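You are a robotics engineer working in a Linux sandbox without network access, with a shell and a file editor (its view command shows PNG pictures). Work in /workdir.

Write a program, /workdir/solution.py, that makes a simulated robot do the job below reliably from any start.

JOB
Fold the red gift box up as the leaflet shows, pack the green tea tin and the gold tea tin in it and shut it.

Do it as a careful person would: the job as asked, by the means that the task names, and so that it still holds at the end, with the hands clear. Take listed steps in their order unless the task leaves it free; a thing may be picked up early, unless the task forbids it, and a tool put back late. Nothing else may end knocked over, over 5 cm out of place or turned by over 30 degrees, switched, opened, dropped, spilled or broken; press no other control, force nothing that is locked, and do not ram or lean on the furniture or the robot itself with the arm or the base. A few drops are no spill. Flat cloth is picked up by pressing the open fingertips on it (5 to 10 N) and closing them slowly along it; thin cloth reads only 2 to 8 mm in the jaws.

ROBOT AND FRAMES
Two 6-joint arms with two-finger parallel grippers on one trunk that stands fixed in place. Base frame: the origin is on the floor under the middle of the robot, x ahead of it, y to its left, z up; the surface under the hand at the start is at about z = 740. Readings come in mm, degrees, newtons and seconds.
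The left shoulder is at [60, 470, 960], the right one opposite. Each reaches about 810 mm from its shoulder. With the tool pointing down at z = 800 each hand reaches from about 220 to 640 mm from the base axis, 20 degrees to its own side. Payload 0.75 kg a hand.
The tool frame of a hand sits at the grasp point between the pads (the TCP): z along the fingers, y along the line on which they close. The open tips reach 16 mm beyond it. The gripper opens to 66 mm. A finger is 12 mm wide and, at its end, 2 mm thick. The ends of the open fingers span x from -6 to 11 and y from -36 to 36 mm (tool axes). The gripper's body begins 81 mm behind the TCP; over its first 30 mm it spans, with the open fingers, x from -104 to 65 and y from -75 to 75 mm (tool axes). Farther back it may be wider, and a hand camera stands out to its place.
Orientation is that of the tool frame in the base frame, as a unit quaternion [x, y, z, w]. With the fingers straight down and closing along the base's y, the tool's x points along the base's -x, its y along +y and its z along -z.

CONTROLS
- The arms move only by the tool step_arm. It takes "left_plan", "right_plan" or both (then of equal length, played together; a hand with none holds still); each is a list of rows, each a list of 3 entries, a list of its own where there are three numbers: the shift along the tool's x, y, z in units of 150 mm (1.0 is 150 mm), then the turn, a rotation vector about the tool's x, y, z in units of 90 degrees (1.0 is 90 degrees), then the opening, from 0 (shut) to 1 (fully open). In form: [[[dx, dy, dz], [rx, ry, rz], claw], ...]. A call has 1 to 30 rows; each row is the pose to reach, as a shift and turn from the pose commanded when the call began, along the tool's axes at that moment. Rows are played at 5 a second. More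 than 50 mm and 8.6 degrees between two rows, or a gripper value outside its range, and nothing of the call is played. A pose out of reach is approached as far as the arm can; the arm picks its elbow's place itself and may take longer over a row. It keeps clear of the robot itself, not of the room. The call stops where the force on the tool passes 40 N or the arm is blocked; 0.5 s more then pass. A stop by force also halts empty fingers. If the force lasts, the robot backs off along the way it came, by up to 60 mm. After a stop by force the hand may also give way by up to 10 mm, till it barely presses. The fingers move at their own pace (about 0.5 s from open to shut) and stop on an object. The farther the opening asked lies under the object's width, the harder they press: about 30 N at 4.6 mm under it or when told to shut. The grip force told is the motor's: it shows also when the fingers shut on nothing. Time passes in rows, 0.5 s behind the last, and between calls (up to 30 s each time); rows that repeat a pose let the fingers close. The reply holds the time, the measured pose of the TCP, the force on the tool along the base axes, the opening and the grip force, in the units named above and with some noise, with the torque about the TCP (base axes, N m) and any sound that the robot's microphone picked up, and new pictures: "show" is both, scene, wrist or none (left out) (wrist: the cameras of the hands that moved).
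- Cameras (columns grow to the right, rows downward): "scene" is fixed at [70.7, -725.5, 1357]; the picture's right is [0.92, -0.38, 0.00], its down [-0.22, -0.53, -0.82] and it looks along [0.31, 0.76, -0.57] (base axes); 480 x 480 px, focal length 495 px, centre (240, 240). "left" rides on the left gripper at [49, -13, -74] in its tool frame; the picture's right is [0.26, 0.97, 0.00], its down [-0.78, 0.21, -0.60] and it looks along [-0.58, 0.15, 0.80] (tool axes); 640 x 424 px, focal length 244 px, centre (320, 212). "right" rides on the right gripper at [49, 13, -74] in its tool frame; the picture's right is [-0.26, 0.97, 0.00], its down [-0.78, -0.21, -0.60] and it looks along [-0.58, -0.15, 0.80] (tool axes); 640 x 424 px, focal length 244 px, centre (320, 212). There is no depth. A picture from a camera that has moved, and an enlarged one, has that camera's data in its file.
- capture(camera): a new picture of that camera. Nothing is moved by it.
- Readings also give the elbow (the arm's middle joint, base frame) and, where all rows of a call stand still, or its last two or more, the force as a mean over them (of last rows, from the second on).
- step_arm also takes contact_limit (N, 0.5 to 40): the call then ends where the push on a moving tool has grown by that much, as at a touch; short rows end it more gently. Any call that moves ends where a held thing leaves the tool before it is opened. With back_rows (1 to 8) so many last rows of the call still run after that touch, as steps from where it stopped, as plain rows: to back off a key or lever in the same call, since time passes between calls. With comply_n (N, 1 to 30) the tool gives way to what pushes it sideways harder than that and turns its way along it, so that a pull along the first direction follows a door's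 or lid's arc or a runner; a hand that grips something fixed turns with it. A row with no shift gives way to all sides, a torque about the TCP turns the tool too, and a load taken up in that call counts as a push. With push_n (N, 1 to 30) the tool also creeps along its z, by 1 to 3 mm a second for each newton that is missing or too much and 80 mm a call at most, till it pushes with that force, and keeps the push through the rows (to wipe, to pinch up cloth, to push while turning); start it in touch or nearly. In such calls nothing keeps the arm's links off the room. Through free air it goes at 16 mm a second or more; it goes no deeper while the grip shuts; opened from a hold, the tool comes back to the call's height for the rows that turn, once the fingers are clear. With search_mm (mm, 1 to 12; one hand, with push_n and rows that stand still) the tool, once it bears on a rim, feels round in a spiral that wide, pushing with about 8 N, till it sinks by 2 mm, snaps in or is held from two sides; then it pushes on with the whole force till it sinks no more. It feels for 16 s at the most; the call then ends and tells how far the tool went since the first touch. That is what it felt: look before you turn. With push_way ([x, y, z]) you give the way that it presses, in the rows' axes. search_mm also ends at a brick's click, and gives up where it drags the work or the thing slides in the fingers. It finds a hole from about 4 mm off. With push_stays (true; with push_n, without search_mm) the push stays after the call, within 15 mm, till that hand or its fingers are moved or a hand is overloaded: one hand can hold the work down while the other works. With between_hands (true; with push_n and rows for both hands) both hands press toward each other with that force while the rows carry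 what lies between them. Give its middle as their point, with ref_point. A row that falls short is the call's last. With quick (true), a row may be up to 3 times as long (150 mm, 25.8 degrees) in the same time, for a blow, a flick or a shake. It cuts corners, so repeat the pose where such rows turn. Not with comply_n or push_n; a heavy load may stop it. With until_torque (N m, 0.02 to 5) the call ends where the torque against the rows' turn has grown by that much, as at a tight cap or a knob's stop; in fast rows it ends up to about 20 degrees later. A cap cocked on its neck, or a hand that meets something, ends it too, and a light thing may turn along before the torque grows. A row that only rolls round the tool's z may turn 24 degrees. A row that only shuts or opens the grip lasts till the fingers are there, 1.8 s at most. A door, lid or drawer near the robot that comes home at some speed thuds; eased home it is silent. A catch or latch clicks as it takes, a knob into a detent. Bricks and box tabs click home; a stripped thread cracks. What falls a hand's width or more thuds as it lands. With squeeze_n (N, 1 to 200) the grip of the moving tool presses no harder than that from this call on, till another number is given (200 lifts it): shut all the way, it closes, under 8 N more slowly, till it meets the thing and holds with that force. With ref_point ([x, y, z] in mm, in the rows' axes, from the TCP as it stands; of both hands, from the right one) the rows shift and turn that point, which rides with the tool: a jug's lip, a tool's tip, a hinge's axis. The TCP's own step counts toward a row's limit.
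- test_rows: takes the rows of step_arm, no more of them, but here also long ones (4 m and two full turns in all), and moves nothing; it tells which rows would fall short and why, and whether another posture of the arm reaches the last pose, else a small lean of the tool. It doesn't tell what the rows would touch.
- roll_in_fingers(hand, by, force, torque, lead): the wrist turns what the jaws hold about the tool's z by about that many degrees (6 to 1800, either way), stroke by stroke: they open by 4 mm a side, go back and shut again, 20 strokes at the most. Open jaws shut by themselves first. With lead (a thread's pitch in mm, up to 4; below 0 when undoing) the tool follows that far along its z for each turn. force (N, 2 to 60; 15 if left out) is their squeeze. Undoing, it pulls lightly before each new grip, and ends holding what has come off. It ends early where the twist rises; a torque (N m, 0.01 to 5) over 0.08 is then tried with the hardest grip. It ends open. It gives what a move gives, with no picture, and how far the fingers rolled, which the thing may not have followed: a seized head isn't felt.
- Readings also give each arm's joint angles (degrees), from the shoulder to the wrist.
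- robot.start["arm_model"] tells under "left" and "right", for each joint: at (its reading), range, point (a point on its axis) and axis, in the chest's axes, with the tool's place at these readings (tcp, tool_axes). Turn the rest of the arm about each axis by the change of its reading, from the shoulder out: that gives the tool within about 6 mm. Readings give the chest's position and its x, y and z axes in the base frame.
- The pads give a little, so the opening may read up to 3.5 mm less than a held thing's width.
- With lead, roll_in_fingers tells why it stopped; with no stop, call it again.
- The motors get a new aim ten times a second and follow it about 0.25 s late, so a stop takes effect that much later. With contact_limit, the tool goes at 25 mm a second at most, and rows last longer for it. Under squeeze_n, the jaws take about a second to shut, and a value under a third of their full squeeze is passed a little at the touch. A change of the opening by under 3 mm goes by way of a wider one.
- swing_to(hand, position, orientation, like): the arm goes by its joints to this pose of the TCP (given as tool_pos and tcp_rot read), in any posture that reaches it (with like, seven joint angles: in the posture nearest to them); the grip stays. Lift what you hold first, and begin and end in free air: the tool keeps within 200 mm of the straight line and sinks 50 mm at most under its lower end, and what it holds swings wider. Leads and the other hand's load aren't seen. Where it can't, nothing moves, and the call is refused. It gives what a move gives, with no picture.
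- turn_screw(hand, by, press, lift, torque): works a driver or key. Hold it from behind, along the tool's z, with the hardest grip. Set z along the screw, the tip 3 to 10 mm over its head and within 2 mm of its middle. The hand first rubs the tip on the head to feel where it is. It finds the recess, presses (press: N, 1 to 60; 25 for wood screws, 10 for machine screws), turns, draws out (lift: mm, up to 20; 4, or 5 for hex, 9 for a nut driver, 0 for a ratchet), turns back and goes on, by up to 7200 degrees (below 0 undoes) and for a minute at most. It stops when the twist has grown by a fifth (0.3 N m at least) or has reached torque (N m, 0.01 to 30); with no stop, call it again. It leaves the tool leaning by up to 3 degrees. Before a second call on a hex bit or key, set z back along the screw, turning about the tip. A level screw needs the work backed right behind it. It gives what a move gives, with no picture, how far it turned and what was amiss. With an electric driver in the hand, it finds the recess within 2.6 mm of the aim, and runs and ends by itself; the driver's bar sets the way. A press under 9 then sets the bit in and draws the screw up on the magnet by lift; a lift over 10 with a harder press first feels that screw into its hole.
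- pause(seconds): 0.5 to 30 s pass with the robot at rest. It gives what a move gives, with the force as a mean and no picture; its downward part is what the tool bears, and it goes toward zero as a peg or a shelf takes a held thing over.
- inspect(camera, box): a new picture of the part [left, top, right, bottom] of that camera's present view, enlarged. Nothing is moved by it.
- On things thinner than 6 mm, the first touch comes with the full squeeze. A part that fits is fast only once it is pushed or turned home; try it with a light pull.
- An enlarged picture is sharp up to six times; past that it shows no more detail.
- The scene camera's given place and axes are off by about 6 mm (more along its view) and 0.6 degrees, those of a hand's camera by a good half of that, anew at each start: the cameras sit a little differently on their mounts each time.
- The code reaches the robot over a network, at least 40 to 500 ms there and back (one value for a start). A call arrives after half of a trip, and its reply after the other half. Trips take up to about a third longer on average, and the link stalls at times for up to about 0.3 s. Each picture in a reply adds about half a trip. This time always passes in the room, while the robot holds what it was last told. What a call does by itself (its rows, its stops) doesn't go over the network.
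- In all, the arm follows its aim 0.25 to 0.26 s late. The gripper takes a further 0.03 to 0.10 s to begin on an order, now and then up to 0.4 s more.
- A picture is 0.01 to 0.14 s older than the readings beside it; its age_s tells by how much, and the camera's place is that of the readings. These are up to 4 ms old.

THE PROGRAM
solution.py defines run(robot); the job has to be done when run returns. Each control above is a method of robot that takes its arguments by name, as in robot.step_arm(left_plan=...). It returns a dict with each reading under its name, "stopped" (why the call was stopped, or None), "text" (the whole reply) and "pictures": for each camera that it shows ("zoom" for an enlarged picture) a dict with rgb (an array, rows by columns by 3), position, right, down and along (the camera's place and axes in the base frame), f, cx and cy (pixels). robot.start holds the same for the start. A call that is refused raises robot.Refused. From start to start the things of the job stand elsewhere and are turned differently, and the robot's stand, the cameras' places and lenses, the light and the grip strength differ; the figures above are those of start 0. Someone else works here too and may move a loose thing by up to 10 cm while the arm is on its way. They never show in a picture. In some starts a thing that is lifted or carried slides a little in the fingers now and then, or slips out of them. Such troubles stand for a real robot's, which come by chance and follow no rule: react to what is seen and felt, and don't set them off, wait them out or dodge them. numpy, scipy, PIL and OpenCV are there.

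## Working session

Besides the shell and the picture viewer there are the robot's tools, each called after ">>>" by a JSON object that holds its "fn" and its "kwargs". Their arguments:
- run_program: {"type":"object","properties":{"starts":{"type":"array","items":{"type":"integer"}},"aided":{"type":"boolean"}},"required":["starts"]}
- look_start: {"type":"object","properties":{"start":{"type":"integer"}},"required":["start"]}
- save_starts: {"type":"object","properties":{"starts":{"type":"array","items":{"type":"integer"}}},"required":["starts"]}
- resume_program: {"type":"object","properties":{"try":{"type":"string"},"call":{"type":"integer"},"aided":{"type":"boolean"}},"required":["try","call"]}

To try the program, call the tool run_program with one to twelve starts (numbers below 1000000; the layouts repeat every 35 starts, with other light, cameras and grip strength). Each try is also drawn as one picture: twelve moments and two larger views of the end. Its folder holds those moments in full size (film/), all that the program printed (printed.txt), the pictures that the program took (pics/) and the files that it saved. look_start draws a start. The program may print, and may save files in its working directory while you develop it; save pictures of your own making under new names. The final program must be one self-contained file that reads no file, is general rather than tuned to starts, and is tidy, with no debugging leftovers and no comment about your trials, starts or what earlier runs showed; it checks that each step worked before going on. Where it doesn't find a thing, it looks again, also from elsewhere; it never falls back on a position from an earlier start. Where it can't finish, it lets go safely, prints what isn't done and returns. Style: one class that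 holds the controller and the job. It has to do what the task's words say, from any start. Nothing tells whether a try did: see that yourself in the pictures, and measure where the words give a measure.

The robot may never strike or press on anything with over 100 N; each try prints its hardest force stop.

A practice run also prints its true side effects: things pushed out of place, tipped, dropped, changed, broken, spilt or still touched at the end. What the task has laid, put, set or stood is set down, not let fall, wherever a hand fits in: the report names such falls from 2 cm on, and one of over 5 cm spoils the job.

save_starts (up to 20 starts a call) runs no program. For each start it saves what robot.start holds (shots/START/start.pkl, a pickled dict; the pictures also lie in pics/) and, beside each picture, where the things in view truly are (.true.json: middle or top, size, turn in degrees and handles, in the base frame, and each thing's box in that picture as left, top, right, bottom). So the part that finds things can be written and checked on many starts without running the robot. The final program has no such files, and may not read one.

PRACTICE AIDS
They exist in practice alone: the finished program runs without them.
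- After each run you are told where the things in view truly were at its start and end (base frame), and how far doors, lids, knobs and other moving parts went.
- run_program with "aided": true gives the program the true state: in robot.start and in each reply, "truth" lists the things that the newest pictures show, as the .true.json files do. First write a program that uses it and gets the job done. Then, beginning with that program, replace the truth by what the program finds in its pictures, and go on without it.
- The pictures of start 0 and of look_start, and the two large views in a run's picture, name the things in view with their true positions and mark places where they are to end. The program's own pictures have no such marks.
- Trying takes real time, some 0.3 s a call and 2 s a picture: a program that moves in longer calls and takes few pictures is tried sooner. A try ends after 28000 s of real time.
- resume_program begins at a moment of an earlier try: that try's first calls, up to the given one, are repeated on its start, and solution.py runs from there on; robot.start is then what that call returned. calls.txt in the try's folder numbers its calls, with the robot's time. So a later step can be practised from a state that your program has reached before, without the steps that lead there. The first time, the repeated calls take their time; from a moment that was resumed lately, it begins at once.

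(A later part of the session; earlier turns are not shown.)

```bash
cd /workdir && cat src/a_head.py src/b_arm.py
```

```text
"""Folds a die-cut gift box, packs two tea tins in it and shuts it.

Lengths are in mm, angles in degrees, forces in N. The box frame has its origin on the table
under the middle of the box's floor, x toward a side wall and y toward the lid.
"""
from types import SimpleNamespace

import cv2
import numpy as np
from scipy.spatial.transform import Rotation

HANDS = ("left", "right")
SIDE_OF = {"left": 1, "right": -1}
TABLE = 740.0
UP = np.array([0.0, 0.0, 1.0])

# The hand, in tool axes; the right one is the mirror image of the left one.
OPENING = 66.0
TIP = np.array([3.6, 0.0, 16.0])
CAMERA_AT = np.array([48.6, -13.0, -73.8])
CAMERA_AXES = np.array([[0.2562, -0.7758, -0.5766], [0.9666, 0.2054, 0.1530], [-0.0003, -0.5965, 0.8026]])
FINGER_EDGES = [((9.5, 8.0, 7.5), (8.4, 0.4, 15.6)), ((8.4, 0.0, 16.0), (-1.2, 0.0, 16.0)),
                ((-1.2, 0.0, 16.0), (-4.2, 0.0, -4.0))]
JOINT_STIFFNESS = np.array([2.5, 5.0, 5.5, 0.8, 1.5, 0.5])  # N m per degree


def mirror_x(outline):
    return [(-x, y) for x, y in outline[::-1]]


def mirror_y(outline):
    return [(x, -y) for x, y in outline[::-1]]


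def both_halves(outline):
    return outline + mirror_x(outline)


# The flat blank. Each panel: its parent, a point on its crease, the crease's axis, its outline.
CARD = 2.8
SIDE = [(86.5, -78.2), (139.7, -78.2), (139.7, 78.2), (86.5, 78.2)]
EAR = [(89.5, 78.2), (138.1, 78.2), (138.1, 119.3), (127, 138), (89.5, 138)]
WING = [(82.2, 140), (96, 146), (111.3, 163), (126.6, 190), (126.6, 265), (82.2, 281)]
PANELS = {
    "floor": (None, None, None, both_halves([(86.5, -81.6), (86.5, 81.6)])),
    "side+": ("floor", (86.5, 0), (0, -1), SIDE),
    "side-": ("floor", (-86.5, 0), (0, 1), mirror_x(SIDE)),
    "front ear+": ("side+", (0, -78.2), (-1, 0), mirror_y(EAR)),
    "front ear-": ("side-", (0, -78.2), (-1, 0), mirror_x(mirror_y(EAR))),
    "back ear+": ("side+", (0, 78.2), (1, 0), EAR),
    "back ear-": ("side-", (0, 78.2), (1, 0), mirror_x(EAR)),
    "front": ("floor", (0, -81.6), (-1, 0), both_halves([(87, -134.7), (87, -81.6)])),
    "top": ("front", (0, -134.7), (-1, 0), both_halves([(84, -141.4), (84, -134.7)])),
    "inner": ("top", (0, -141.4), (-1, 0), both_halves(
        [(31, -193.3), (33, -196.3), (63, -196.3), (65, -193.3), (82.8, -193.3), (82.8, -141.4)])),
    "back": ("floor", (0, 81.6), (1, 0), both_halves([(86.5, 81.6), (86.5, 134.7)])),
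    "lid": ("back", (0, 134.7), (1, 0), both_halves([(82.2, 134.7), (82.2, 287.7)])),
    "wing+": ("lid", (82.2, 0), (0, -1), WING),
    "wing-": ("lid", (-82.2, 0), (0, 1), mirror_x(WING)),
    "flap": ("lid", (0, 287.7), (1, 0), both_halves([(76.7, 287.7), (65.7, 332.7)])),
}
NAMES = list(PANELS)
CREASES = NAMES[1:]

# Places in the estimated state: per arm six joint offsets and its camera's shift and turn,
# the scene camera's shift and turn, the box's x, y and yaw, and the angles of the creases.
SLOT = {"left": slice(0, 12), "right": slice(12, 24), "scene": slice(24, 30), "box": slice(30, 33)}
SLOT.update({name: 33 + k for k, name in enumerate(CREASES)})
STATE_SIZE = 33 + len(CREASES)


class Failure(Exception):
    """A step of the job could not be done."""


def vec(*values):
    return np.array(values, float)


def norm(v):
    return float(np.linalg.norm(v))


def unit(v):
    return np.asarray(v, float) / norm(v)


def turn(degrees):
    """Rotation matrix of a rotation vector in degrees."""
    return Rotation.from_rotvec(np.radians(degrees)).as_matrix()


def turn_of(matrix):
    return np.degrees(Rotation.from_matrix(matrix).as_rotvec())


def wrap(degrees):
    return (degrees + 180) % 360 - 180


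def heading(v):
    return float(np.degrees(np.arctan2(v[1], v[0])))


def attitude(azimuth, tilt=0.0, roll=0.0):
    """Tool axes with the fingers leaning by tilt toward azimuth; at roll 0 the camera is underneath."""
    return turn(azimuth * UP) @ turn([0, -tilt, 0]) @ np.diag([-1.0, 1, -1]) @ turn(-roll * UP)


def project(camera, points):
    """Pixels and depths of points."""
    local = (points - camera.at) @ camera.axes
    return camera.centre + camera.f * local[..., :2] / np.maximum(local[..., 2:], 1), local[..., 2]


def sample(image, pixels):
    pixels = np.clip(np.atleast_3d(pixels.T).T, -9, 9000).astype(np.float32)
    return cv2.remap(image, pixels[..., 0], pixels[..., 1], cv2.INTER_LINEAR,
                     borderMode=cv2.BORDER_CONSTANT, borderValue=np.nan)


class GiftBoxJob:
    """The controller of both arms, the estimate of the scene, and the steps of the job."""

    def __init__(self, robot):
        self.robot = robot
        self.arms = {hand: self.make_arm(hand, robot.start) for hand in HANDS}
        self.state = np.zeros(STATE_SIZE)
        per_arm = [1.2, 1, 1, 4, 1.5, 3, 4, 4, 4, 0.4, 0.4, 0.4]
        self.covariance = np.diag(np.square(per_arm * 2 + [6, 6, 6, 0.5, 0.5, 0.5] + [50, 50, 10] + [0.2] * 14))
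        self.note(robot.start)
        for arm in self.arms.values():
            arm.commanded = arm.read_pose
            arm.q = arm.read_q.copy()
        self.outline = self.outline_samples()

    # ------------------------------------------------------------------ arms

    @staticmethod
    def make_arm(hand, start):
        model, moving = start["arm_model"][hand], [0, 1, 3, 4, 5, 6]
        chest, axes = np.array(start["chest position"]), np.array(start["chest axes"], float).T
        joint_axes = np.array(model["axis"])[moving] @ axes.T
        return SimpleNamespace(
            hand=hand, moving=moving, at=np.array(model["at"])[moving], range=np.array(model["range"])[moving],
            points=np.array(model["point"])[moving] @ axes.T + chest,
            axes=joint_axes / np.linalg.norm(joint_axes, axis=1)[:, None],
            tcp=axes @ model["tcp"] + chest,
            tool=Rotation.from_matrix(axes @ np.array(model["tool_axes"]).T).as_matrix(),
            sense=np.zeros(6), grip=1.0, push=np.zeros(3), in_step=True)

    @staticmethod
    def forward(arm, q):
        """The tool's position and axes, the Jacobian (per radian) and a point on each joint."""
        turns = turn(arm.axes * (q - arm.at)[:, None])
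        axes, shift, lines, points = np.eye(3), np.zeros(3), np.zeros((6, 3)), np.zeros((6, 3))
        for j in range(6):
            lines[j], points[j] = axes @ arm.axes[j], axes @ arm.points[j] + shift
            axes = axes @ turns[j]
            shift = points[j] - axes @ arm.points[j]
        at = axes @ arm.tcp + shift
        return at, axes @ arm.tool, np.vstack([np.cross(lines, at - points).T, lines.T]), points

    def inverse(self, arm, at, axes, q):
        """Joint angles near q for a pose, and by how much they miss it."""
        q = np.array(q, float)
        for _ in range(25):
            got, got_axes, jacobian, _ = self.forward(arm, q)
            miss = np.r_[at - got, 200 * np.radians(turn_of(axes @ got_axes.T))]
            if norm(miss) < 0.05:
                break
            jacobian[3:] *= 200
            step = np.degrees(np.linalg.solve(jacobian.T @ jacobian + 9 * np.eye(6), jacobian.T @ miss))
            q += step * min(1, 20 / (np.abs(step).max() + 1e-9))
        return q, norm(miss)

    def note(self, reply):
        for hand, arm in self.arms.items():
            if hand + "_tool_pos" in reply:
                arm.read_pose = (vec(*reply[hand + "_tool_pos"]),
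                                 Rotation.from_quat(reply[hand + "_tcp_rot"]).as_matrix())
                angles = np.array(reply[hand + "_joint angles"])[arm.moving]
                arm.read_q = np.clip(self.inverse(arm, *arm.read_pose, angles)[0], angles - 0.15, angles + 0.15)
                arm.width = reply[hand + "_grip_width"]

    def offsets(self, hand):
        return self.state[SLOT[hand]][:6]

    def pose(self, hand):
        """Where the tool truly is."""
        return self.forward(self.arms[hand], self.arms[hand].read_q + self.offsets(hand))[:2]

    def aim(self, hand):
        """Where the tool was last meant to be."""
        return self.forward(self.arms[hand], self.arms[hand].q + self.offsets(hand))[:2]

    def point(self, hand, ref=TIP):
        at, axes = self.pose(hand)
        return at + axes @ ref

    def lead(self, arm, q, sense, push):
        """How far the command must lead the joints to overcome their friction and to push."""
        _, _, jacobian, points = self.forward(arm, q)
        rising = vec(0.14, 0.7, 0.4, 0, 0.05, 0)
        falling = vec(-0.14, -0.1 - 0.0032 * norm((points[4] - points[1])[:2]), -0.2, 0, -0.2, 0)
        return (rising + falling + (rising - falling) * sense) / 2 + jacobian[:3].T @ push / 1000 / JOINT_STIFFNESS

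    def line(self, hand, to=None, axes=None, ref=TIP, grip=None, push=None, speed=30.0, start=None, rows=1):
        """Rows that take the tool's point ref straight to a place while the tool turns to axes."""
        arm = self.arms[hand]
        at0, axes0, grip0, push0 = start or (*self.aim(hand), arm.grip, arm.push)
        begin = at0 + axes0 @ ref
        way = np.zeros(3) if to is None else to - begin
        spin = np.zeros(3) if axes is None else turn_of(axes0.T @ axes)
        more = np.zeros(3) if push is None else push - push0
        count = max(rows, int(np.ceil(max(norm(way) / speed, norm(spin) / min(7.0, 0.7 * speed)))))
        path = []
        for part in np.arange(1, count + 1) / count:
            now = axes0 @ turn(spin * part)
            path.append((begin + way * part - now @ ref, now, grip0 if grip is None else grip, push0 + more * part))
        return path

    def route(self, hand, *legs):
        """Rows through several legs, each given as the arguments of line."""
        path = []
        for leg in legs:
            path += self.line(hand, start=path[-1] if path else None, **leg)
        return path

    def go(self, hand, to=None, axes=None, free=False, **leg):
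        return self.play({hand: self.line(hand, to, axes, **leg)}, free)

    def joint_path(self, hand, path, q=None):
        """Joint readings along a path of true poses, or None where the arm cannot follow it."""
        arm, offsets, joints = self.arms[hand], self.offsets(hand), []
        q = arm.q if q is None else q
        for at, axes, *_ in path:
            q, miss = self.inverse(arm, at, axes, q + offsets)
            q -= offsets
            if miss > 1 or q[2] < 27 or np.any(q < arm.range[:, 0] + 2) or np.any(q > arm.range[:, 1] - 2):
                return None
            joints.append(q)
        return joints

    def room(self, hand, axes, spots):
        """How many degrees the joints keep from their limits and the wrist from its straight pose."""
        joints = self.joint_path(hand, [(spot - axes @ TIP, axes) for spot in spots])
        return min(min(70 - q[1], (q[2] - 27) / 2, abs(q[4]) - 8) for q in joints) if joints else -99

    def easiest(self, hand, stances, *spots):
        """The first of several tool axes that leaves the joints enough room, or else the one that leaves most."""
        return max(stances, key=lambda axes: min(self.room(hand, axes, spots), 7))

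    def play(self, paths, free=False):
        """Plays paths of true poses. After a free one, the readings correct the tracked command."""
        count, commands = max(len(path) for path in paths.values()), {}
        plans = {hand: self.joint_path(hand, path) for hand, path in paths.items()}
        for hand, joints in plans.items():
            if joints is None:
                raise Failure(f"the {hand} arm does not reach")
        for hand, path in paths.items():
            arm, commands[hand] = self.arms[hand], []
            for q, (_, _, grip, push) in zip(plans[hand], path):
                arm.sense = np.clip(arm.sense + (q - arm.q) / 0.12, -1, 1)
                arm.q, arm.grip, arm.push = q, grip, push
                commands[hand].append((*self.forward(arm, q + self.lead(arm, q, arm.sense, push))[:2], grip))
            commands[hand] += commands[hand][-1:] * (count - len(path))
        done = self.send(commands)
        for hand in paths:
            arm = self.arms[hand]
            if not done:
                arm.q, arm.push, arm.commanded, arm.in_step = arm.read_q.copy(), np.zeros(3), arm.read_pose, False
            elif free:
                at, axes = self.forward(arm, arm.read_q + self.lead(arm, arm.read_q, arm.sense, arm.push))[:2]
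                gain, (old_at, old_axes) = 0.3 if arm.in_step else 1.0, arm.commanded
                arm.commanded = (old_at + gain * (at - old_at), old_axes @ turn(gain * turn_of(old_axes.T @ axes)))
                arm.in_step = True
        return done

    def send(self, commands):
        """Cuts commanded poses into rows and calls; tells whether all were played."""
        rows, last = {hand: [] for hand in commands}, {hand: self.arms[hand].commanded for hand in commands}
        for poses in zip(*commands.values()):
            steps = [(pose[0] - last[hand][0], turn_of(last[hand][1].T @ pose[1])) for hand, pose in zip(rows, poses)]
            parts = int(max(max(norm(shift) / 48, norm(spin) / 8.4) for shift, spin in steps)) + 1
            for hand, pose, (shift, spin) in zip(rows, poses, steps):
                at, axes = last[hand]
                rows[hand] += [(at + shift * k / parts, axes @ turn(spin * k / parts), pose[2])
                               for k in range(1, parts + 1)]
                last[hand] = pose[:2]
        while any(rows.values()):
            count, plans = 30, {}
            for hand, left_over in rows.items():
                axes = self.arms[hand].commanded[1]
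                turned = [norm(turn_of(axes.T @ row[1])) > 160 for row in left_over]
                count = min(count, turned.index(True) if any(turned) else len(turned))
            for hand in rows:
                (at, axes), batch, rows[hand] = self.arms[hand].commanded, rows[hand][:count], rows[hand][count:]
                plans[hand + "_plan"] = [[(axes.T @ (to - at) / 150).tolist(), (turn_of(axes.T @ now) / 90).tolist(),
                                          float(grip)] for to, now, grip in batch]
                self.arms[hand].commanded = batch[-1][:2]
            reply = self.robot.step_arm(**plans)
            self.note(reply)
            if reply["stopped"] or "out of reach" in reply["text"]:
                return False
        return True
```

```bash
cd /workdir && cat src/c_see.py
```

```text
    # ------------------------------------------------------------------ seeing the box

    def box_frames(self, state=None):
        """For each panel the rotation and shift from the flat blank (z = 0 in mid card) to the base frame."""
        state = self.state if state is None else state
        x, y, yaw = state[SLOT["box"]]
        frames = {"floor": (turn(yaw * UP), vec(x, y, TABLE + CARD / 2))}
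        for name in CREASES:
            parent, pivot, axis, _ = PANELS[name]
            (axes, at), pivot, fold = frames[parent], vec(*pivot, 0), turn(state[SLOT[name]] * vec(*axis, 0))
            frames[name] = (axes @ fold, at + axes @ (pivot - fold @ pivot))
        return frames

    def on_box(self, x, y, z=0.0):
        """A point of the box frame in the base frame."""
        box = self.state[SLOT["box"]]
        return turn(box[2] * UP) @ vec(x, y, z) + vec(box[0], box[1], TABLE)

    def in_box(self, point):
        return turn(-self.state[SLOT["box"]][2] * UP) @ (point - self.on_box(0, 0))

    def along_box(self, x, y, z=0.0):
        return self.on_box(x, y, z) - self.on_box(0, 0)

    def angle(self, name):
        return self.state[SLOT[name]]

    def loosen(self, shift=0.0, yaw=0.0, **_):
        self.covariance[SLOT["box"], SLOT["box"]] += np.diag(np.square([shift, shift, yaw]))

    def expect(self, name, angle, spread):
        """Forgets what was known of a crease."""
        slot = SLOT[name]
        self.state[slot] = angle
        self.covariance[slot, :] = self.covariance[:, slot] = 0
        self.covariance[slot, slot] = spread ** 2

    @staticmethod
    def outline_samples():
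        """Points along the panels' edges, on both faces: panel numbers, places and directions."""
        rows = []
        for number, name in enumerate(NAMES):
            corners = np.array(PANELS[name][3], float)
            for a, b in zip(corners, np.roll(corners, -1, 0)):
                count = int(norm(b - a) / 4.5)
                rows += [(number, *(a + (b - a) * (k + 0.5) / count), z, *unit(b - a), 0)
                         for k in range(count) for z in (-CARD / 2, CARD / 2)]
        rows = np.array(rows)
        return SimpleNamespace(panel=rows[:, 0].astype(int), at=rows[:, 1:4], along=rows[:, 4:7])

    def outline_points(self, frames, chosen=slice(None)):
        panel = self.outline.panel[chosen]
        axes, at = (np.array([frames[name][k] for name in NAMES])[panel] for k in (0, 1))
        return (np.einsum("nij,nj->ni", axes, self.outline.at[chosen]) + at,
                np.einsum("nij,nj->ni", axes, self.outline.along[chosen]))

    def make_view(self, name, picture):
        rgb = cv2.GaussianBlur(picture["rgb"].astype(np.float32), (0, 0), 0.7)
        bright = rgb.max(2)
        view = SimpleNamespace(name=name, picture=picture, rgb=rgb, bright=bright, slack=np.zeros(6),
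                               red=(rgb[..., 0] - rgb[..., 1:].max(2)) / (bright + 12))
        if name in HANDS:
            view.q, view.width = self.arms[name].read_q.copy(), self.arms[name].width
        return view

    def take(self, name):
        reply = self.robot.capture(camera=name)
        self.note(reply)
        return self.make_view(name, reply["pictures"][name])

    def camera(self, view, state=None):
        """The camera of a view; slack is what this one picture's place differs by from the model's."""
        own, picture = (self.state if state is None else state)[SLOT[view.name]], view.picture
        if view.name in HANDS:
            tool_at, tool_axes = self.forward(self.arms[view.name], view.q + own[:6])[:2]
            flip = SIDE_OF[view.name]
            at = tool_at + tool_axes @ (CAMERA_AT * [1, flip, 1] + own[6:9])
            axes = tool_axes @ turn(own[9:]) @ (CAMERA_AXES * np.outer([1, flip, 1], [flip, 1, 1]))
        else:
            at = picture["position"] + own[:3]
            axes = turn(own[3:]) @ np.array([picture["right"], picture["down"], picture["along"]]).T
        return SimpleNamespace(at=at + view.slack[:3], axes=turn(view.slack[3:]) @ axes, f=picture["f"],
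                               centre=vec(picture["cx"], picture["cy"]) - 0.5)

    @staticmethod
    def silhouette(camera, frames, shape):
        """The box's mask at twice the picture's size."""
        mask = np.zeros((2 * shape[0], 2 * shape[1]), np.uint8)
        for name, (axes, at) in frames.items():
            for z in (-CARD / 2, 0, CARD / 2):
                corners = np.array([(x, y, z) for x, y in PANELS[name][3]]) @ axes.T + at
                depth, kept = (corners - camera.at) @ camera.axes[:, 2] - 8, []
                for k in range(len(corners)):
                    if depth[k - 1] * depth[k] < 0:
                        kept.append(corners[k] + (corners[k - 1] - corners[k]) * depth[k] / (depth[k] - depth[k - 1]))
                    if depth[k] > 0:
                        kept.append(corners[k])
                if len(kept) > 2:
                    pixels = 2 * project(camera, np.array(kept))[0] + 0.5
                    cv2.fillPoly(mask, [np.round(8 * pixels).astype(np.int32)], 1, shift=3)
        return mask

    def match_outline(self, view, camera, frames, reach):
        """Samples on the box's silhouette, the edges found near them in the picture, and their normals."""
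        points, along = self.outline_points(frames)
        pixels, depth = project(camera, points)
        tangent = project(camera, points + along)[0] - pixels
        normal = tangent[:, ::-1] * [1, -1] / (np.linalg.norm(tangent, axis=1)[:, None] + 1e-9)
        size = np.array(view.red.shape[::-1])
        mask = self.silhouette(camera, frames, view.red.shape)

        def covered(distance):
            spot = np.clip(np.round(2 * (pixels + normal * distance) + 0.5).astype(int), 0, 2 * size - 1)
            return mask[spot[:, 1], spot[:, 0]] > 0

        ahead, behind = (covered(s) | covered(2.5 * s) | covered(4 * s) for s in (1, -1))
        seen = (depth > 20) & np.all((pixels > 3) & (pixels < size - 4), axis=1)
        chosen = np.flatnonzero(seen & ((~ahead & covered(-1)) | (~behind & covered(1))))
        normal[ahead] *= -1
        if not len(chosen):
            return chosen, np.zeros((0, 2)), np.zeros((0, 2))
        steps = np.arange(-reach - 3, reach + 3.01, 0.5)
        ray = pixels[chosen, None] + normal[chosen, None] * steps[:, None]
        red, bright = sample(view.red, ray), sample(view.bright, ray)
        level = 0.45 * (red[:, :-10] + red[:, 10:])
        edge = ((red[:, :-10] > 0.36) & (red[:, 10:] < 0.25) & (bright[:, 10:] > 0.55 * bright[:, :-10])
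                & (red[:, 4:-6] >= level) & (red[:, 5:-5] < level))
        found = edge.any(1)
        rows, k = np.flatnonzero(found), np.where(edge, np.abs(steps[5:-5]), 1e9).argmin(1)[found]
        before, after = red[rows, k + 4], red[rows, k + 5]
        distance = steps[k + 4] + 0.5 * (before - level[rows, k]) / (before - after)
        chosen = chosen[found]
        return chosen, pixels[chosen] + normal[chosen] * distance[:, None], normal[chosen]

    def linearise(self, view, state, frames, reach):
        """Pixel misses of a view and their derivatives by the state and by the view's slack."""
        camera = self.camera(view, state)
        chosen, edges, normal = self.match_outline(view, camera, frames, reach)
        points = self.outline_points(frames, chosen)[0]
        pixels, depth = project(camera, points)
        local = np.c_[normal * camera.f, -np.sum(normal * (pixels - camera.centre), 1)] / depth[:, None]
        by_point = local @ camera.axes.T
        by_camera = -np.c_[by_point, np.radians(np.cross(points - camera.at, by_point))]
        by_state = np.zeros((len(chosen), STATE_SIZE))
        for slot in range(STATE_SIZE)[SLOT[view.name]]:
            moved = self.camera(view, state + 0.01 * (np.arange(STATE_SIZE) == slot))
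            by_state[:, slot] = by_camera @ np.r_[moved.at - camera.at, turn_of(moved.axes @ camera.axes.T)] / 0.01
        by_state[:, SLOT["box"]] = np.c_[by_point[:, :2],
                                         np.radians(np.cross(points - frames["floor"][1], by_point)[:, 2])]
        for number, name in enumerate(NAMES):
            own = self.outline.panel[chosen] == number
            while name != "floor" and own.any():
                (parent, pivot, axis, _), (axes, at) = PANELS[name], frames[name]
                lever = np.cross(points[own] - axes @ vec(*pivot, 0) - at, by_point[own])
                by_state[own, SLOT[name]] = np.radians(lever @ axes @ vec(*axis, 0))
                name = parent
        return np.sum((pixels - edges) * normal, 1), by_state, by_camera

    def fit(self, views, reaches=(16, 12, 8, 5, 3, 3), guess=None):
        """Refines the state by the box's outline in some views; gives state, covariance and matches."""
        state = (self.state if guess is None else guess).copy()
        size = STATE_SIZE + 6 * len(views)
        prior = np.zeros((size, size))
        prior[:STATE_SIZE, :STATE_SIZE] = np.linalg.inv(self.covariance)
        slack = [[1.2] * 3 + [0.25] * 3 if view.name in HANDS else [0.3] * 3 + [0.02] * 3 for view in views]
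        prior[STATE_SIZE:, STATE_SIZE:] = np.diag(np.ravel(slack) ** -2.0)
        for view in views:
            view.slack = np.zeros(6)
        for reach in reaches:
            frames, misses, slopes = self.box_frames(state), [], []
            for k, view in enumerate(views):
                miss, by_state, by_slack = self.linearise(view, state, frames, reach)
                slope = np.zeros((len(miss), size))
                slope[:, :STATE_SIZE], slope[:, STATE_SIZE + 6 * k:STATE_SIZE + 6 * k + 6] = by_state, by_slack
                view.matches = int(np.sum(np.abs(miss) < 1.5))
                misses.append(miss)
                slopes.append(slope)
            miss, slope, step = np.concatenate(misses), np.vstack(slopes), np.zeros(size)
            strayed = np.concatenate([state - self.state] + [view.slack for view in views])
            for _ in range(4):
                weight = 1 / (1 + ((miss + slope @ step) / (reach / 3)) ** 2) / (1 + reach / 3) ** 2
                information = prior + slope.T @ (slope * weight[:, None])
                step = -np.linalg.solve(information, prior @ strayed + slope.T @ (weight * miss))
            state += step[:STATE_SIZE]
            for k, view in enumerate(views):
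                view.slack = view.slack + step[STATE_SIZE + 6 * k:][:6]
        return state, np.linalg.inv(information)[:STATE_SIZE, :STATE_SIZE], sum(view.matches for view in views)

    def agreement(self, views, state):
        """How many more red pixels than other ones the box covers; the dark robot does not count."""
        frames, score = self.box_frames(state), 0
        for view in views:
            mask = self.silhouette(self.camera(view, state), frames, view.red.shape)[::2, ::2] > 0
            score += np.sum(view.red[mask] > 0.3) - np.sum((view.red[mask] < 0.2) & (view.bright[mask] > 70))
        return score

    def update(self, views, tries=1, reaches=(16, 12, 8, 5, 3, 3)):
        """Takes views into the estimate, from the best of several first guesses."""
        random, best = np.random.default_rng(0), None
        for k in range(tries):
            guess = random.multivariate_normal(self.state, self.covariance) if k else self.state
            state, covariance, matches = self.fit(views, reaches, guess)
            score = self.agreement(views, state) if tries > 1 else 0
            if best is None or score > best[0]:
                best = (score, state, covariance, matches, [(view.slack, view.matches) for view in views])
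        _, self.state, self.covariance, matches, per_view = best
        for view, (slack, count) in zip(views, per_view):
            view.slack, view.matches = slack, count
        return matches

    def calibrate_mount(self, view):
        """Finds how a hand's camera sits, from the edges of the open fingers' tips."""
        slots = np.arange(STATE_SIZE)[SLOT[view.name]][6:]
        at, axes = self.forward(self.arms[view.name], view.q + self.offsets(view.name))[:2]
        points, along = [], []
        for side in (1, -1):
            for a, b in np.array(FINGER_EDGES):
                for part in np.linspace(0.2, 0.8, 8):
                    points.append(at + axes @ ((a + part * (b - a) + [0, view.width / 2, 0]) * [1, side, 1]))
                    along.append(axes @ (unit(b - a) * [1, side, 1]))
        points, along, light = np.array(points), np.array(along), np.log(view.bright + 10)

        def seen_with(mount):
            state = self.state.copy()
            state[slots] = mount
            return project(self.camera(view, state), points)[0], project(self.camera(view, state), points + along)[0]

        mount = self.state[slots].copy()
        pixels, ahead = seen_with(mount)
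        normal = (ahead - pixels)[:, ::-1] * [1, -1] / np.linalg.norm(ahead - pixels, axis=1)[:, None]
        shifts = np.mgrid[-36:37, -36:37].reshape(2, -1).T
        edges = np.zeros_like(pixels)
        for half in (slice(0, 24), slice(24, 48)):
            normal[half] *= np.sign(np.sum(normal[half] * (pixels[half] - pixels[half].mean(0)), 1))[:, None]
            spots = pixels[half] + shifts[:, None]
            contrast = sample(light, spots + 2.5 * normal[half]) - sample(light, spots - 2.5 * normal[half])
            edges[half] = spots[np.nansum(np.minimum(contrast, 0.7), 1).argmax()]
        steps = np.arange(-5, 5.01, 0.25)
        rise = np.diff(sample(view.bright, edges[:, None] + normal[:, None] * steps[:, None]))
        rise = np.maximum(rise - 0.5 * rise.max(1, keepdims=True), 0) + 1e-9
        edges += normal * (rise @ (steps[1:] - 0.125) / rise.sum(1))[:, None]
        prior = np.linalg.inv(self.covariance[np.ix_(slots, slots)])
        for scale in (10, 3, 1, 1):
            misses = np.array([np.sum((seen_with(mount + 0.01 * nudge)[0] - edges) * normal, 1)
                               for nudge in np.eye(7, 6, -1)])
            miss, slope = misses[0], (misses[1:] - misses[0]).T / 0.01
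            weight = 0.25 / (1 + (miss / scale) ** 2)
            information = prior + slope.T @ (slope * weight[:, None])
            mount -= np.linalg.solve(information, prior @ (mount - self.state[slots]) + slope.T @ (weight * miss))
        if np.mean(np.abs(miss) < 1.2) < 0.75:
            return False
        self.state[slots], self.covariance[np.ix_(slots, slots)] = mount, np.linalg.inv(information)
        return True

    def find_blank(self, views):
        """A first place for the flat blank: the one that best covers what is red on the table."""
        cell, total, weight = 6.0, 0, 0
        xs, ys = np.meshgrid(np.arange(60, 860, cell), np.arange(-620, 620, cell))
        for view in views:
            pixels, depth = project(self.camera(view), np.stack([xs, ys, 0 * xs + TABLE], -1))
            red, bright = sample(view.red, pixels), sample(view.bright, pixels)
            known = ((depth > 0) & ((red > 0.3) | (bright > 70))) * (1.0 if view.name == "scene" else 0.3)
            total, weight = total + known * np.where(red > 0.3, 1.0, -1.0), weight + known
        evidence, best = np.pad(total / np.maximum(weight, 1), 60).astype(np.float32), (-1e9,)
        for yaw in range(0, 360, 3):
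            shape = np.zeros((121, 121), np.float32)
            for *_, corners in PANELS.values():
                spots = np.array(corners) @ turn(yaw * UP)[:2, :2].T / cell + 60
                cv2.fillPoly(shape, [np.round(spots * 8).astype(np.int32)], 1, shift=3)
            shape = 1.7 * shape - 0.7 * cv2.dilate(shape, np.ones((7, 7)))
            _, score, _, (column, row) = cv2.minMaxLoc(cv2.matchTemplate(evidence, shape, cv2.TM_CCORR))
            best = max(best, (score, xs[row, column], ys[row, column], yaw))
        self.state[SLOT["box"]] = best[1:]
        return best[0] * cell ** 2
```

```bash
cd /workdir && cat src/d_fold.py; cat t/dev.py; cat t/x28.py
```

```text
    # ------------------------------------------------------------------ folding

    def on_panel(self, name, x, y, z=-CARD / 2, **angles):
        """A point of a panel, given on the flat blank, with that panel's crease at an angle."""
        state = self.state.copy()
        for key, angle in angles.items():
            state[SLOT[name if key == "angle" else key]] = angle
        axes, at = self.box_frames(state)[name]
        return at + axes @ vec(x, y, z)

    def stance(self, camera_side, lean_x=0.0, lean_y=0.0):
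        """Tool axes with the fingers leaning toward the box's x and y, and the camera to a side."""
        fingers = unit(self.along_box(np.tan(np.radians(lean_x)), np.tan(np.radians(lean_y)), -1))
        closing = unit(np.cross(fingers, self.along_box(*camera_side)))
        return np.c_[np.cross(closing, fingers), closing, fingers]

    def leaning(self, hand, lean, lean_x=0.0):
        """Closing across the box, coming in from the hand's own end, with the camera on top."""
        inward = 1 if hand == self.front_hand else -1
        return self.stance((0, inward), lean_x, inward * lean)

    @staticmethod
    def fingertip(axes, toward=None, width=OPENING):
        """The lowest point of the tip of the finger that lies toward a direction, or of the shut fingers."""
        y = 0 if toward is None else np.sign(axes[:, 1] @ toward) * width / 2
        return TIP + vec(-4.9 * np.clip(axes[2, 0] * 10, -1, 1), y, 1)

    def hold(self, hand, x, y, lean=35, force=18.0):
        axes = self.leaning(hand, lean) if np.isscalar(lean) else lean
        tip = self.fingertip(axes)
        self.play({hand: self.route(hand, dict(to=self.on_box(x, y, 70), axes=axes, ref=tip, grip=0, rows=3),
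                                    dict(to=self.on_box(x, y, 10), ref=tip, speed=15))}, True)
        self.play({hand: self.route(hand, dict(to=self.on_box(x, y, CARD), ref=tip, speed=4),
                                    dict(push=-force * UP, rows=3))})

    def work(self, hand, tip, legs):
        """Plays legs of one hand's fingertip; the other hand, which holds the card down, takes up their push."""
        path, other = self.route(hand, *[dict(leg, ref=tip) for leg in legs]), HANDS[1 - HANDS.index(hand)]
        pose, arm = self.aim(other), self.arms[other]
        self.play({hand: path, other: [(*pose, arm.grip, vec(*-push[:2], arm.push[2])) for *_, push in path]})

    def pry(self, hand, edge, hinge, tip, to=38, force=9.0, curl=0.0):
        """Raises a flat panel by the friction of a finger that presses on its edge."""
        out, radius = unit(edge - hinge), norm(edge - hinge)
        legs = [dict(to=edge + 4 * out + 8 * UP, speed=12), dict(to=edge + 4 * out, speed=4, push=-3 * UP),
                dict(to=edge, push=-force * out - 3 * UP, rows=5)]
        for angle in np.radians(np.linspace(4, to, 8)):
            radial = out * np.cos(angle) + UP * np.sin(angle)
            legs.append(dict(to=hinge + (radius - curl * angle ** 2) * radial, speed=4, push=UP - force * radial))
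        legs.append(dict(to=edge + 9 * out + radius * np.sin(angle) * UP, speed=10, push=0 * UP))
        self.work(hand, tip, legs)

    def swing(self, hand, edge, hinge, tip, start, to, depth=9.0):
        """Folds a raised panel over with the inner face of a finger."""
        out, radius, legs = unit(edge - hinge), norm(edge - hinge), []
        for angle in np.linspace(start, to, int((to - start) / 12) + 2):
            radial = out * np.cos(np.radians(angle)) + UP * np.sin(np.radians(angle))
            outside = np.cross(radial, np.cross(out, UP))
            spot = hinge + CARD / 2 * (UP + outside) + radius * radial - depth * (UP if angle < 90 else radial)
            spot[2] = max(spot[2], TABLE + 1.5)
            if not legs:
                legs.append(dict(to=spot + 7 * out, speed=10))
            legs.append(dict(to=spot, speed=7, rows=1 + (len(legs) == 1),
                             push=-5 * radial * np.clip((85 - angle) / 25, 0, 1) - outside * np.clip(angle / 35, 1, 6)))
        self.work(hand, tip, legs)

    def fold_ear(self, hand, side, end, to=168):
        """Swings an ear in with low pushes, which leave the side standing: first one finger, then the other."""
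        name, out = ("front" if end < 0 else "back") + " ear" + "+-"[side < 0], self.along_box(side, 0)

        def spot(angle, radius=46, height=10):
            return self.on_panel(name, side * (86.5 + height), end * (78.2 + radius), angle=angle)

        axes = self.easiest(hand, [self.leaning(hand, lean) for lean in (32, 28, 36, 40, 44, 25)],
                            self.on_box(112 * side, 35 * end, 10), self.on_box(15 * side, 70 * end, 10))
        tip, start = self.fingertip(axes, out, 50), self.angle(name)
        self.play({hand: self.route(hand, dict(to=spot(start, height=70) + 8 * out, axes=axes, ref=tip, grip=50 / 66),
                                    dict(to=spot(start) + 8 * out, ref=tip, speed=12))}, True)
        legs = [dict(to=spot(angle), speed=7) for angle in np.linspace(start, 112, 9)]
        legs += [dict(to=spot(angle, radius), speed=10) for angle, radius in ((85, 46), (55, 50), (32, 58))]
        legs = [dict(leg, ref=tip) for leg in legs]
        inner = [dict(to=spot(40, 58), grip=1, speed=10, rows=4)]
        inner += [dict(to=spot(angle, 42), speed=7) for angle in np.linspace(60, to, 9)]
        inner += [dict(rows=10)]
        inner += [dict(to=spot(angle, 42), speed=10) for angle in np.linspace(to, 65, 6)[1:]]
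        inner += [dict(to=spot(65, 42, 70), speed=15)]
        self.play({hand: self.route(hand, *legs, *[dict(leg, ref=self.fingertip(axes, -out)) for leg in inner])})
        self.expect(name, 90, 8)

    def right_side(self, hand, side):
        """Presses a side that leans out upright again."""
        axes, y = self.leaning(hand, 30), -45 if hand == self.front_hand else 45
        tip = self.fingertip(axes, self.along_box(side, 0))
        self.play({hand: self.route(hand, dict(to=self.on_box(112 * side, y, 75), axes=axes, ref=tip, grip=1),
                                    dict(to=self.on_box(112 * side, y, 40), ref=tip, speed=15))}, True)
        self.work(hand, tip, [dict(to=self.on_box(86 * side, y, 40), speed=6, push=self.along_box(-3 * side, 0)),
                              dict(rows=10), dict(to=self.on_box(104 * side, y, 40), speed=8, push=0 * UP),
                              dict(to=self.on_box(104 * side, y, 75))])

    def fold_over(self, hand, hinge, edge, stances, aside, to, wait):
        """Pries a flat panel up, folds it far over and holds it there, so that it stands upright when let go."""
        out, radius = self.along_box(*unit(np.subtract(edge, hinge))), norm(np.subtract(edge, hinge))
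        tip, aside = self.fingertip(stances[0], out), self.along_box(*aside)
        self.play({hand: self.route(hand, dict(to=self.on_box(*edge, 75) + 6 * out + aside, axes=stances[0], ref=tip, grip=1),
                                    dict(to=self.on_box(*edge, 25) + 6 * out, ref=tip))}, True)
        self.look(hand)
        self.pry(hand, self.on_box(*edge), self.on_box(*hinge), tip, 38 * 53 / radius)
        self.look(hand)
        tip, edge, hinge = self.fingertip(stances[1], out, OPENING / 2), self.on_box(*edge) + aside, self.on_box(*hinge) + aside
        self.go(hand, edge + 9 * out + 35 * UP, stances[1], ref=tip, grip=0.5, rows=2)
        self.swing(hand, edge, hinge, tip, 10, to)
        if wait:
            self.work(hand, tip, [dict(push=-4 * out - 10 * UP, rows=3)])
            self.robot.pause(seconds=wait)
        self.peek(hand)
        self.work(hand, tip, [dict(to=hinge + radius * (x * out + z * UP), push=0 * UP, speed=10)
                              for x, z in ((-0.54, 0.68), (-0.24, 0.87), (0.18, 0.98), (0.22, 1.6)) if wait]
                  or [dict(to=edge + 33 * UP, push=0 * UP, speed=10), dict(to=edge + 75 * UP)])

    def fold_edge_panel(self, hand, side, hinge, edge, y, to, wait):
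        """Folds a side wall or a wing of the lid."""
        axes = self.easiest(hand, [self.leaning(hand, lean, -4 * side) for lean in (36, 32, 40, 28, 43)],
                            self.on_box((edge - 25) * side, y), self.on_box(35 * side, y, 20))
        self.fold_over(hand, (hinge * side, y), (edge * side, y), (axes, axes), (0, np.sign(y) * 10), to, wait)

    def fold_side(self, side):
        self.fold_edge_panel(self.front_hand, side, 86.5, 139.7, -40, 158, 12)

    def fold_wing(self, side, to=170, wait=2):
        self.fold_edge_panel(self.lid_hand, side, 82.2, 126.6, 230, to, wait)

    def fold_flap(self, to=118):
        self.fold_over(self.lid_hand, (0, 287.7), (0, 332.7), (self.across(-8), self.across(-35)), (0, 0), to, 0)

    def across(self, lean):
        """Closing along the box, leaning toward the lid, with the camera toward the robot."""
        return self.stance((-self.far, 0), 0, lean)

    def behind(self, lean):
        """Closing across the box, coming in from the lid's end, with the camera underneath."""
        return self.stance((0, 1), 0, -lean)

    def on_lid(self, back, total, along, gap=0.0):
        """A point over the lid's outer face, with the back wall and the lid at angles to the table."""
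        return self.on_panel("lid", 0, 134.7 + along, -CARD / 2 - gap, back=back, lid=total - back)

    def raise_back(self, to=78):
        """Lifts the lid, and then the back wall by a push next to the crease between them."""
        hand, out, axes = self.lid_hand, self.along_box(0, 1), self.across(-15)
        tip = self.fingertip(axes, out)
        self.play({hand: self.route(hand, dict(to=self.on_box(0, 326, 80), axes=axes, ref=tip, grip=1),
                                    dict(to=self.on_box(0, 324, 10), ref=tip, speed=15))}, True)
        self.pry(hand, self.on_box(0, 289), self.on_box(0, 134.7), tip, 40, 9, 3)
        self.look(hand)
        axes, tip = self.behind(52), TIP + [-4.9, 0, 1]
        self.play({hand: self.route(hand, dict(to=self.on_box(0, 325, 140)), dict(axes=axes, grip=0),
                                    dict(to=self.on_box(0, 325, 45)), dict(to=self.on_box(0, 305, 12), speed=12))}, True)
        legs = [dict(to=self.on_lid(0, total, np.interp(total, [4, 20, 72], [140, 132, 105])), speed=8 + total / 12)
                for total in np.linspace(4, 72, 11)]
        legs += [dict(to=self.on_lid(0, 78, 40), speed=10)]
        self.work(hand, tip, legs)
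        self.peek(hand)
        legs = []
        for back in np.arange(0, to + 1, 6):
            radial, normal = (self.along_box(0, np.cos(a), np.sin(a)) for a in np.radians([back, back + 90]))
            legs.append(dict(to=self.on_lid(back, max(78, back + 30), 40), speed=5, push=2 * normal))
        self.work(hand, tip, legs)
        self.peek(hand)
        self.robot.pause(seconds=10)
        self.work(hand, tip, [dict(to=self.on_lid(35, 62, 40), speed=8, push=0 * UP, axes=self.behind(68)), dict(to=self.on_box(0, 200, 65))])

    def shut_lid(self):
        front, rear, tip = self.front_hand, self.lid_hand, TIP + [0, 0, 1]
        self.play({front: self.route(front, dict(to=self.on_box(0, -100, 90), axes=self.leaning(front, 40), grip=1),
                                     dict(to=self.on_box(0, -100, 40)))}, True)
        self.go(front, self.on_box(0, -83, 40), ref=TIP + [4.9, 0, 1], speed=4)

        def push_lid(back, total, along=45):
            lean = np.interp(total, [90, 160], [68, 42])
            return dict(to=self.on_lid(back, total, along, abs(4.9 * np.sin(np.radians(total + lean)))), speed=5,
                        axes=self.behind(lean), push=self.along_box(0, -2))

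        self.go(rear, self.on_lid(36, 55, 45, 15), self.behind(68), ref=tip, grip=0, free=True)
        self.work(rear, tip, [push_lid(back, back + 28) for back in range(38, 91, 13)]
                  + [push_lid(90, total, 55) for total in (128, 138, 148)])
        self.peek(front)
        axes = self.across(50)
        self.play({front: self.route(front, dict(to=self.on_box(0, -115, 45), push=0 * UP, speed=12),
                                     dict(to=self.on_box(0, -125, 125), axes=axes, grip=0))}, True)
        self.look(front)
        self.robot.snap()
        total = self.angle("back") + self.angle("lid")

        def push_flap(total, flap, force=0.0, gap=0.0):
            return dict(to=self.on_panel("flap", 0, 287.7 + 25, -CARD / 2 - 1 - gap, back=90, lid=total - 90, flap=flap),
                        speed=4, push=self.along_box(0, force))

        self.play({front: self.route(front, *[dict(leg, ref=tip) for leg in (
            dict(push_flap(total, 60, gap=12), speed=12), push_flap(total, 62), push_flap(total + 3, 70))])})
        self.peek(front)
        self.play({rear: self.route(rear, dict(to=self.point(rear) + self.along_box(0, 15, 12), push=0 * UP, speed=10),
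                                    dict(to=self.on_box(0, 102, 75), speed=15), dict(to=self.on_box(0, 98, 40), speed=15),
                                    dict(to=self.on_box(0, 83, 44), ref=TIP + [-4.9, 0, 1], speed=4))})
        self.peek(front)
        self.work(front, tip, [push_flap(total + 3, 85, 3), push_flap(155, 100, 4), push_flap(157, 110, 5)])
        self.peek(front)
        self.work(front, tip, [push_flap(163, 110, 5), push_flap(168.5, 108, 5)])
        self.peek(front)
        self.robot.snap()
        self.work(front, tip, [dict(to=self.on_box(0, -92, 66), push=0 * UP, speed=6), dict(to=self.on_box(0, -92, 110))])
        self.peek(front)
        self.play({front: self.route(front, dict(to=self.on_box(0, -45, 110)), dict(to=self.on_box(0, -48, 56), speed=5),
                                     dict(push=-8 * UP, rows=3))})
        self.peek(front)
        self.robot.pause(seconds=12)
        self.play({front: self.route(front, dict(push=0 * UP, rows=3), dict(to=self.on_box(0, -55, 75), speed=5),
                                     dict(to=self.on_box(0, -90, 140))),
                   rear: self.route(rear, dict(rows=8), dict(to=self.on_box(0, 100, 50), speed=5), dict(to=self.on_box(0, 140, 140)))})
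        self.peek(front)

# ---- development aids
import pickle, base64, zlib, time
np.set_printoptions(precision=1, suppress=True, linewidth=200)
NAME={'right side':'side+','left side':'side-','right front ear':'front ear+','left front ear':'front ear-','right back ear':'back ear+','left back ear':'back ear-','front wall':'front','wall top':'top','inner wall':'inner','back wall':'back','lid':'lid','right lid wing':'wing+','left lid wing':'wing-','lid flap':'flap'}
SHORT={n:''.join(w[0] for w in n.split())+n[-1] if n[-1] in '+-' else n for n in CREASES}
def truth_of(r):
    T={x['name'].replace('red gift box ',''):x for x in r.get('truth') or []};b=T.get('red gift box')
    return (b['centre'][:2]+[b['yaw'],b['tilt']] if b else None),{NAME[k]:v['now'] for k,v in T.items() if k in NAME},T
class Spy:
    def __init__(s,robot,n=0):
        s.r=robot;s.start=robot.start;s.n=n;s.log=[];s.Refused=robot.Refused;s.job=None;s.out=open('out.txt','w');s.snaps={}
    def p(s,*a): print(f'[{s.n}]',*a,file=s.out,flush=True)
    def __getattr__(s,name):
        def f(**k):
            r=getattr(s.r,name)(**k);s.n+=1;s.last=r
            for c,p in r.get('pictures',{}).items(): s.log.append((s.n,c,p,r.get('truth'),{h:(a.read_q.copy(),a.width) for h,a in s.job.arms.items()} if s.job else None))
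            for l in r['text'].split('\n'):
                if name=='step_arm' and not l.startswith(('left_','right_','chest','clock','left joints','right joints','truth')): s.p('  >',l[:220])
            if r.get('truth') and r.get('pictures'):
                b,a,_=truth_of(r);s.p('   T',b,' '.join(f'{SHORT[n]}={a[n]:.0f}' for n in CREASES if n in a and abs(a[n])>.6))
            return r
        return f
    def snap(s,tag=''):
        s.snaps[s.n]=pickle.dumps({k:v for k,v in s.job.__dict__.items() if k not in('robot','outline')});s.p('SNAP',tag)
    def close(s): pickle.dump((s.start,s.log,s.snaps),open('log.pkl','wb'))
def est(j): j.robot.p('   E',j.state[SLOT['box']],' '.join(f'{SHORT[n]}={j.angle(n):.0f}' for n in CREASES if abs(j.angle(n))>.6))
def where(j,h,ref=TIP,tag=''):
    at,ax=j.aim(h);j.robot.p(tag,h,'box',j.in_box(j.point(h,ref)),'aim',j.in_box(at+ax@ref),'q',j.arms[h].read_q.round(0),'w',j.arms[h].width)
def begin(robot):
    spy=Spy(robot,RESUME[0] if RESUME else 0);j=GiftBoxJob.__new__(GiftBoxJob)
    if RESUME: j.__dict__.update(pickle.loads(zlib.decompress(base64.b64decode(RESUME[1]))));j.robot=spy;j.outline=j.outline_samples()
    else: j.__init__(spy)
    spy.job=j;return j
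def run(robot):
    j=begin(robot)
    try: experiment(j)
    except Exception:
        import traceback;j.robot.p(traceback.format_exc()[-900:])
    j.robot.snap('end');j.robot.close()
def survey0(j):
    V=[j.make_view(n,p) for n,p in j.robot.start['pictures'].items()];V.sort(key=lambda v:v.name!='scene')
    [j.calibrate_mount(v) for v in V[1:]];j.find_blank(V);j.update(V[:1]);est(j)
    yc=j.on_box(0,65)[1]*.5
    for k,(x,y,z,az,tilt,roll) in enumerate([(350,170,940,-45,10,0),(400,150,860,-65,35,-60),(400,140,860,-30,30,70)]):
        j.play({h:j.line(h,vec(x,s*y+yc,z),attitude(s*az,tilt,s*roll)) for h,s in SIDE_OF.items()},True)
        for h in HANDS:
            v=j.take(h);j.update([v],8 if k==0 else 1,(40,28,18,12,8,5,3,3) if k==0 else (16,12,8,5,3,3));j.robot.p(h,v.matches,v.slack,j.offsets(h))
        est(j)
    j.robot.snap()
def zoom(j,P,size=90):
    cam=j.camera(SimpleNamespace(name='scene',picture=j.robot.scene0 if 0 else j.scene0,slack=np.zeros(6)));u=project(cam,P)[0];u=np.clip(u,size/2,480-size/2)
    j.robot.inspect(camera='scene',box=[int(u[0]-size/2),int(u[1]-size/2),int(u[0]+size/2),int(u[1]+size/2)])
def finger(side,w=66): return TIP+[0,side*w/2,0]
def lean(j,out,along,ramp,flip=1):
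    """closing along box direction out; tips toward +y(box) by along..., tips inward by ramp"""
    o=j.along_box(*out);y=o*flip;A=np.c_[np.cross(y,-UP),y,-UP];h=np.cross(UP,o)
    return turn(ramp*h)@turn(along*o)@A
def corner(A,o,w=66):
    c=[vec(x,np.sign(A[:,1]@o)*w/2,17) for x in(-1.3,8.5)];return min(c,key=lambda v:(A@v)[2])
def cheat(j,cam='left'):
    if 'DRY' in globals(): return
    v=j.take(cam)
    for n,a in truth_of(j.robot.last)[1].items(): j.expect(n,a,1.5)
    return v
def roles(j):
    j.far=1 if j.along_box(1,0)[0]>0 else -1
    j.front_hand,j.lid_hand=HANDS if j.along_box(0,1)[1]<0 else HANDS[::-1]
def off(j,h):
    j.play({h:j.route(h,dict(push=0*UP,rows=2),dict(to=j.point(h)*[1,1,0]+vec(0,0,825),speed=15))})
def miss(j,h,tip):
    at,ax=j.aim(h);return j.point(h,tip)-at-ax@tip
def rep(j,h,tip,tag):
    if 'DRY' in globals(): return
    o=HANDS[1-HANDS.index(h)];R=turn(-j.state[SLOT['box']][2]*UP)
    j.robot.p(tag,'tip',j.in_box(j.point(h,tip)),'miss',R@miss(j,h,tip),'other',R@miss(j,o,TIP),'F',R@np.array(j.robot.last.get(h+'_contact_force',[0,0,0])),'w',j.arms[h].width)
def look(j,cam):
    j.loosen(3,1);j.update([cheat(j,cam)]);est(j)
GiftBoxJob.look=look
GiftBoxJob.peek=lambda j,h:cheat(j,h)
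def true_box(j):
    if 'DRY' not in globals(): j.state[SLOT['box']]=np.array(truth_of(j.robot.last)[0][:3])+[1.5,-2,0]
def look2(j,cam): cheat(j,cam);true_box(j)
GiftBoxJob.look=look2
def experiment(j):
    roles(j);F,L=j.front_hand,j.lid_hand
    j.go(L,j.on_box(0,300,110))
    H=j.across(33);j.go(F,j.on_box(0,100,110),H,grip=0)
    j.hold(F,0,220,H)
    for s in(j.far,-j.far): j.fold_wing(s)
    j.go(L,j.on_box(0,320,90))
    j.go(F,j.on_box(0,220,20),push=0*UP,rows=3);j.hold(F,0,190,j.across(20))
    j.fold_flap();j.look(L);j.robot.snap()
    j.go(L,j.on_box(0,330,110))
    j.go(F,j.on_box(0,190,90),push=0*UP);j.go(F,j.on_box(0,0,90));j.hold(F,0,-5,15,22)
    j.raise_back();j.look(F);j.robot.snap()
    assert 'DRY' in globals() or j.angle('back')>25
    j.play({F:j.route(F,dict(push=0*UP,rows=2),dict(to=j.on_box(0,-15,90),speed=20))})
    if 'DRY' in globals(): j.expect('back',90,1);j.expect('lid',60,1)
    j.shut_lid();j.robot.pause(seconds=20);cheat(j,L)
```

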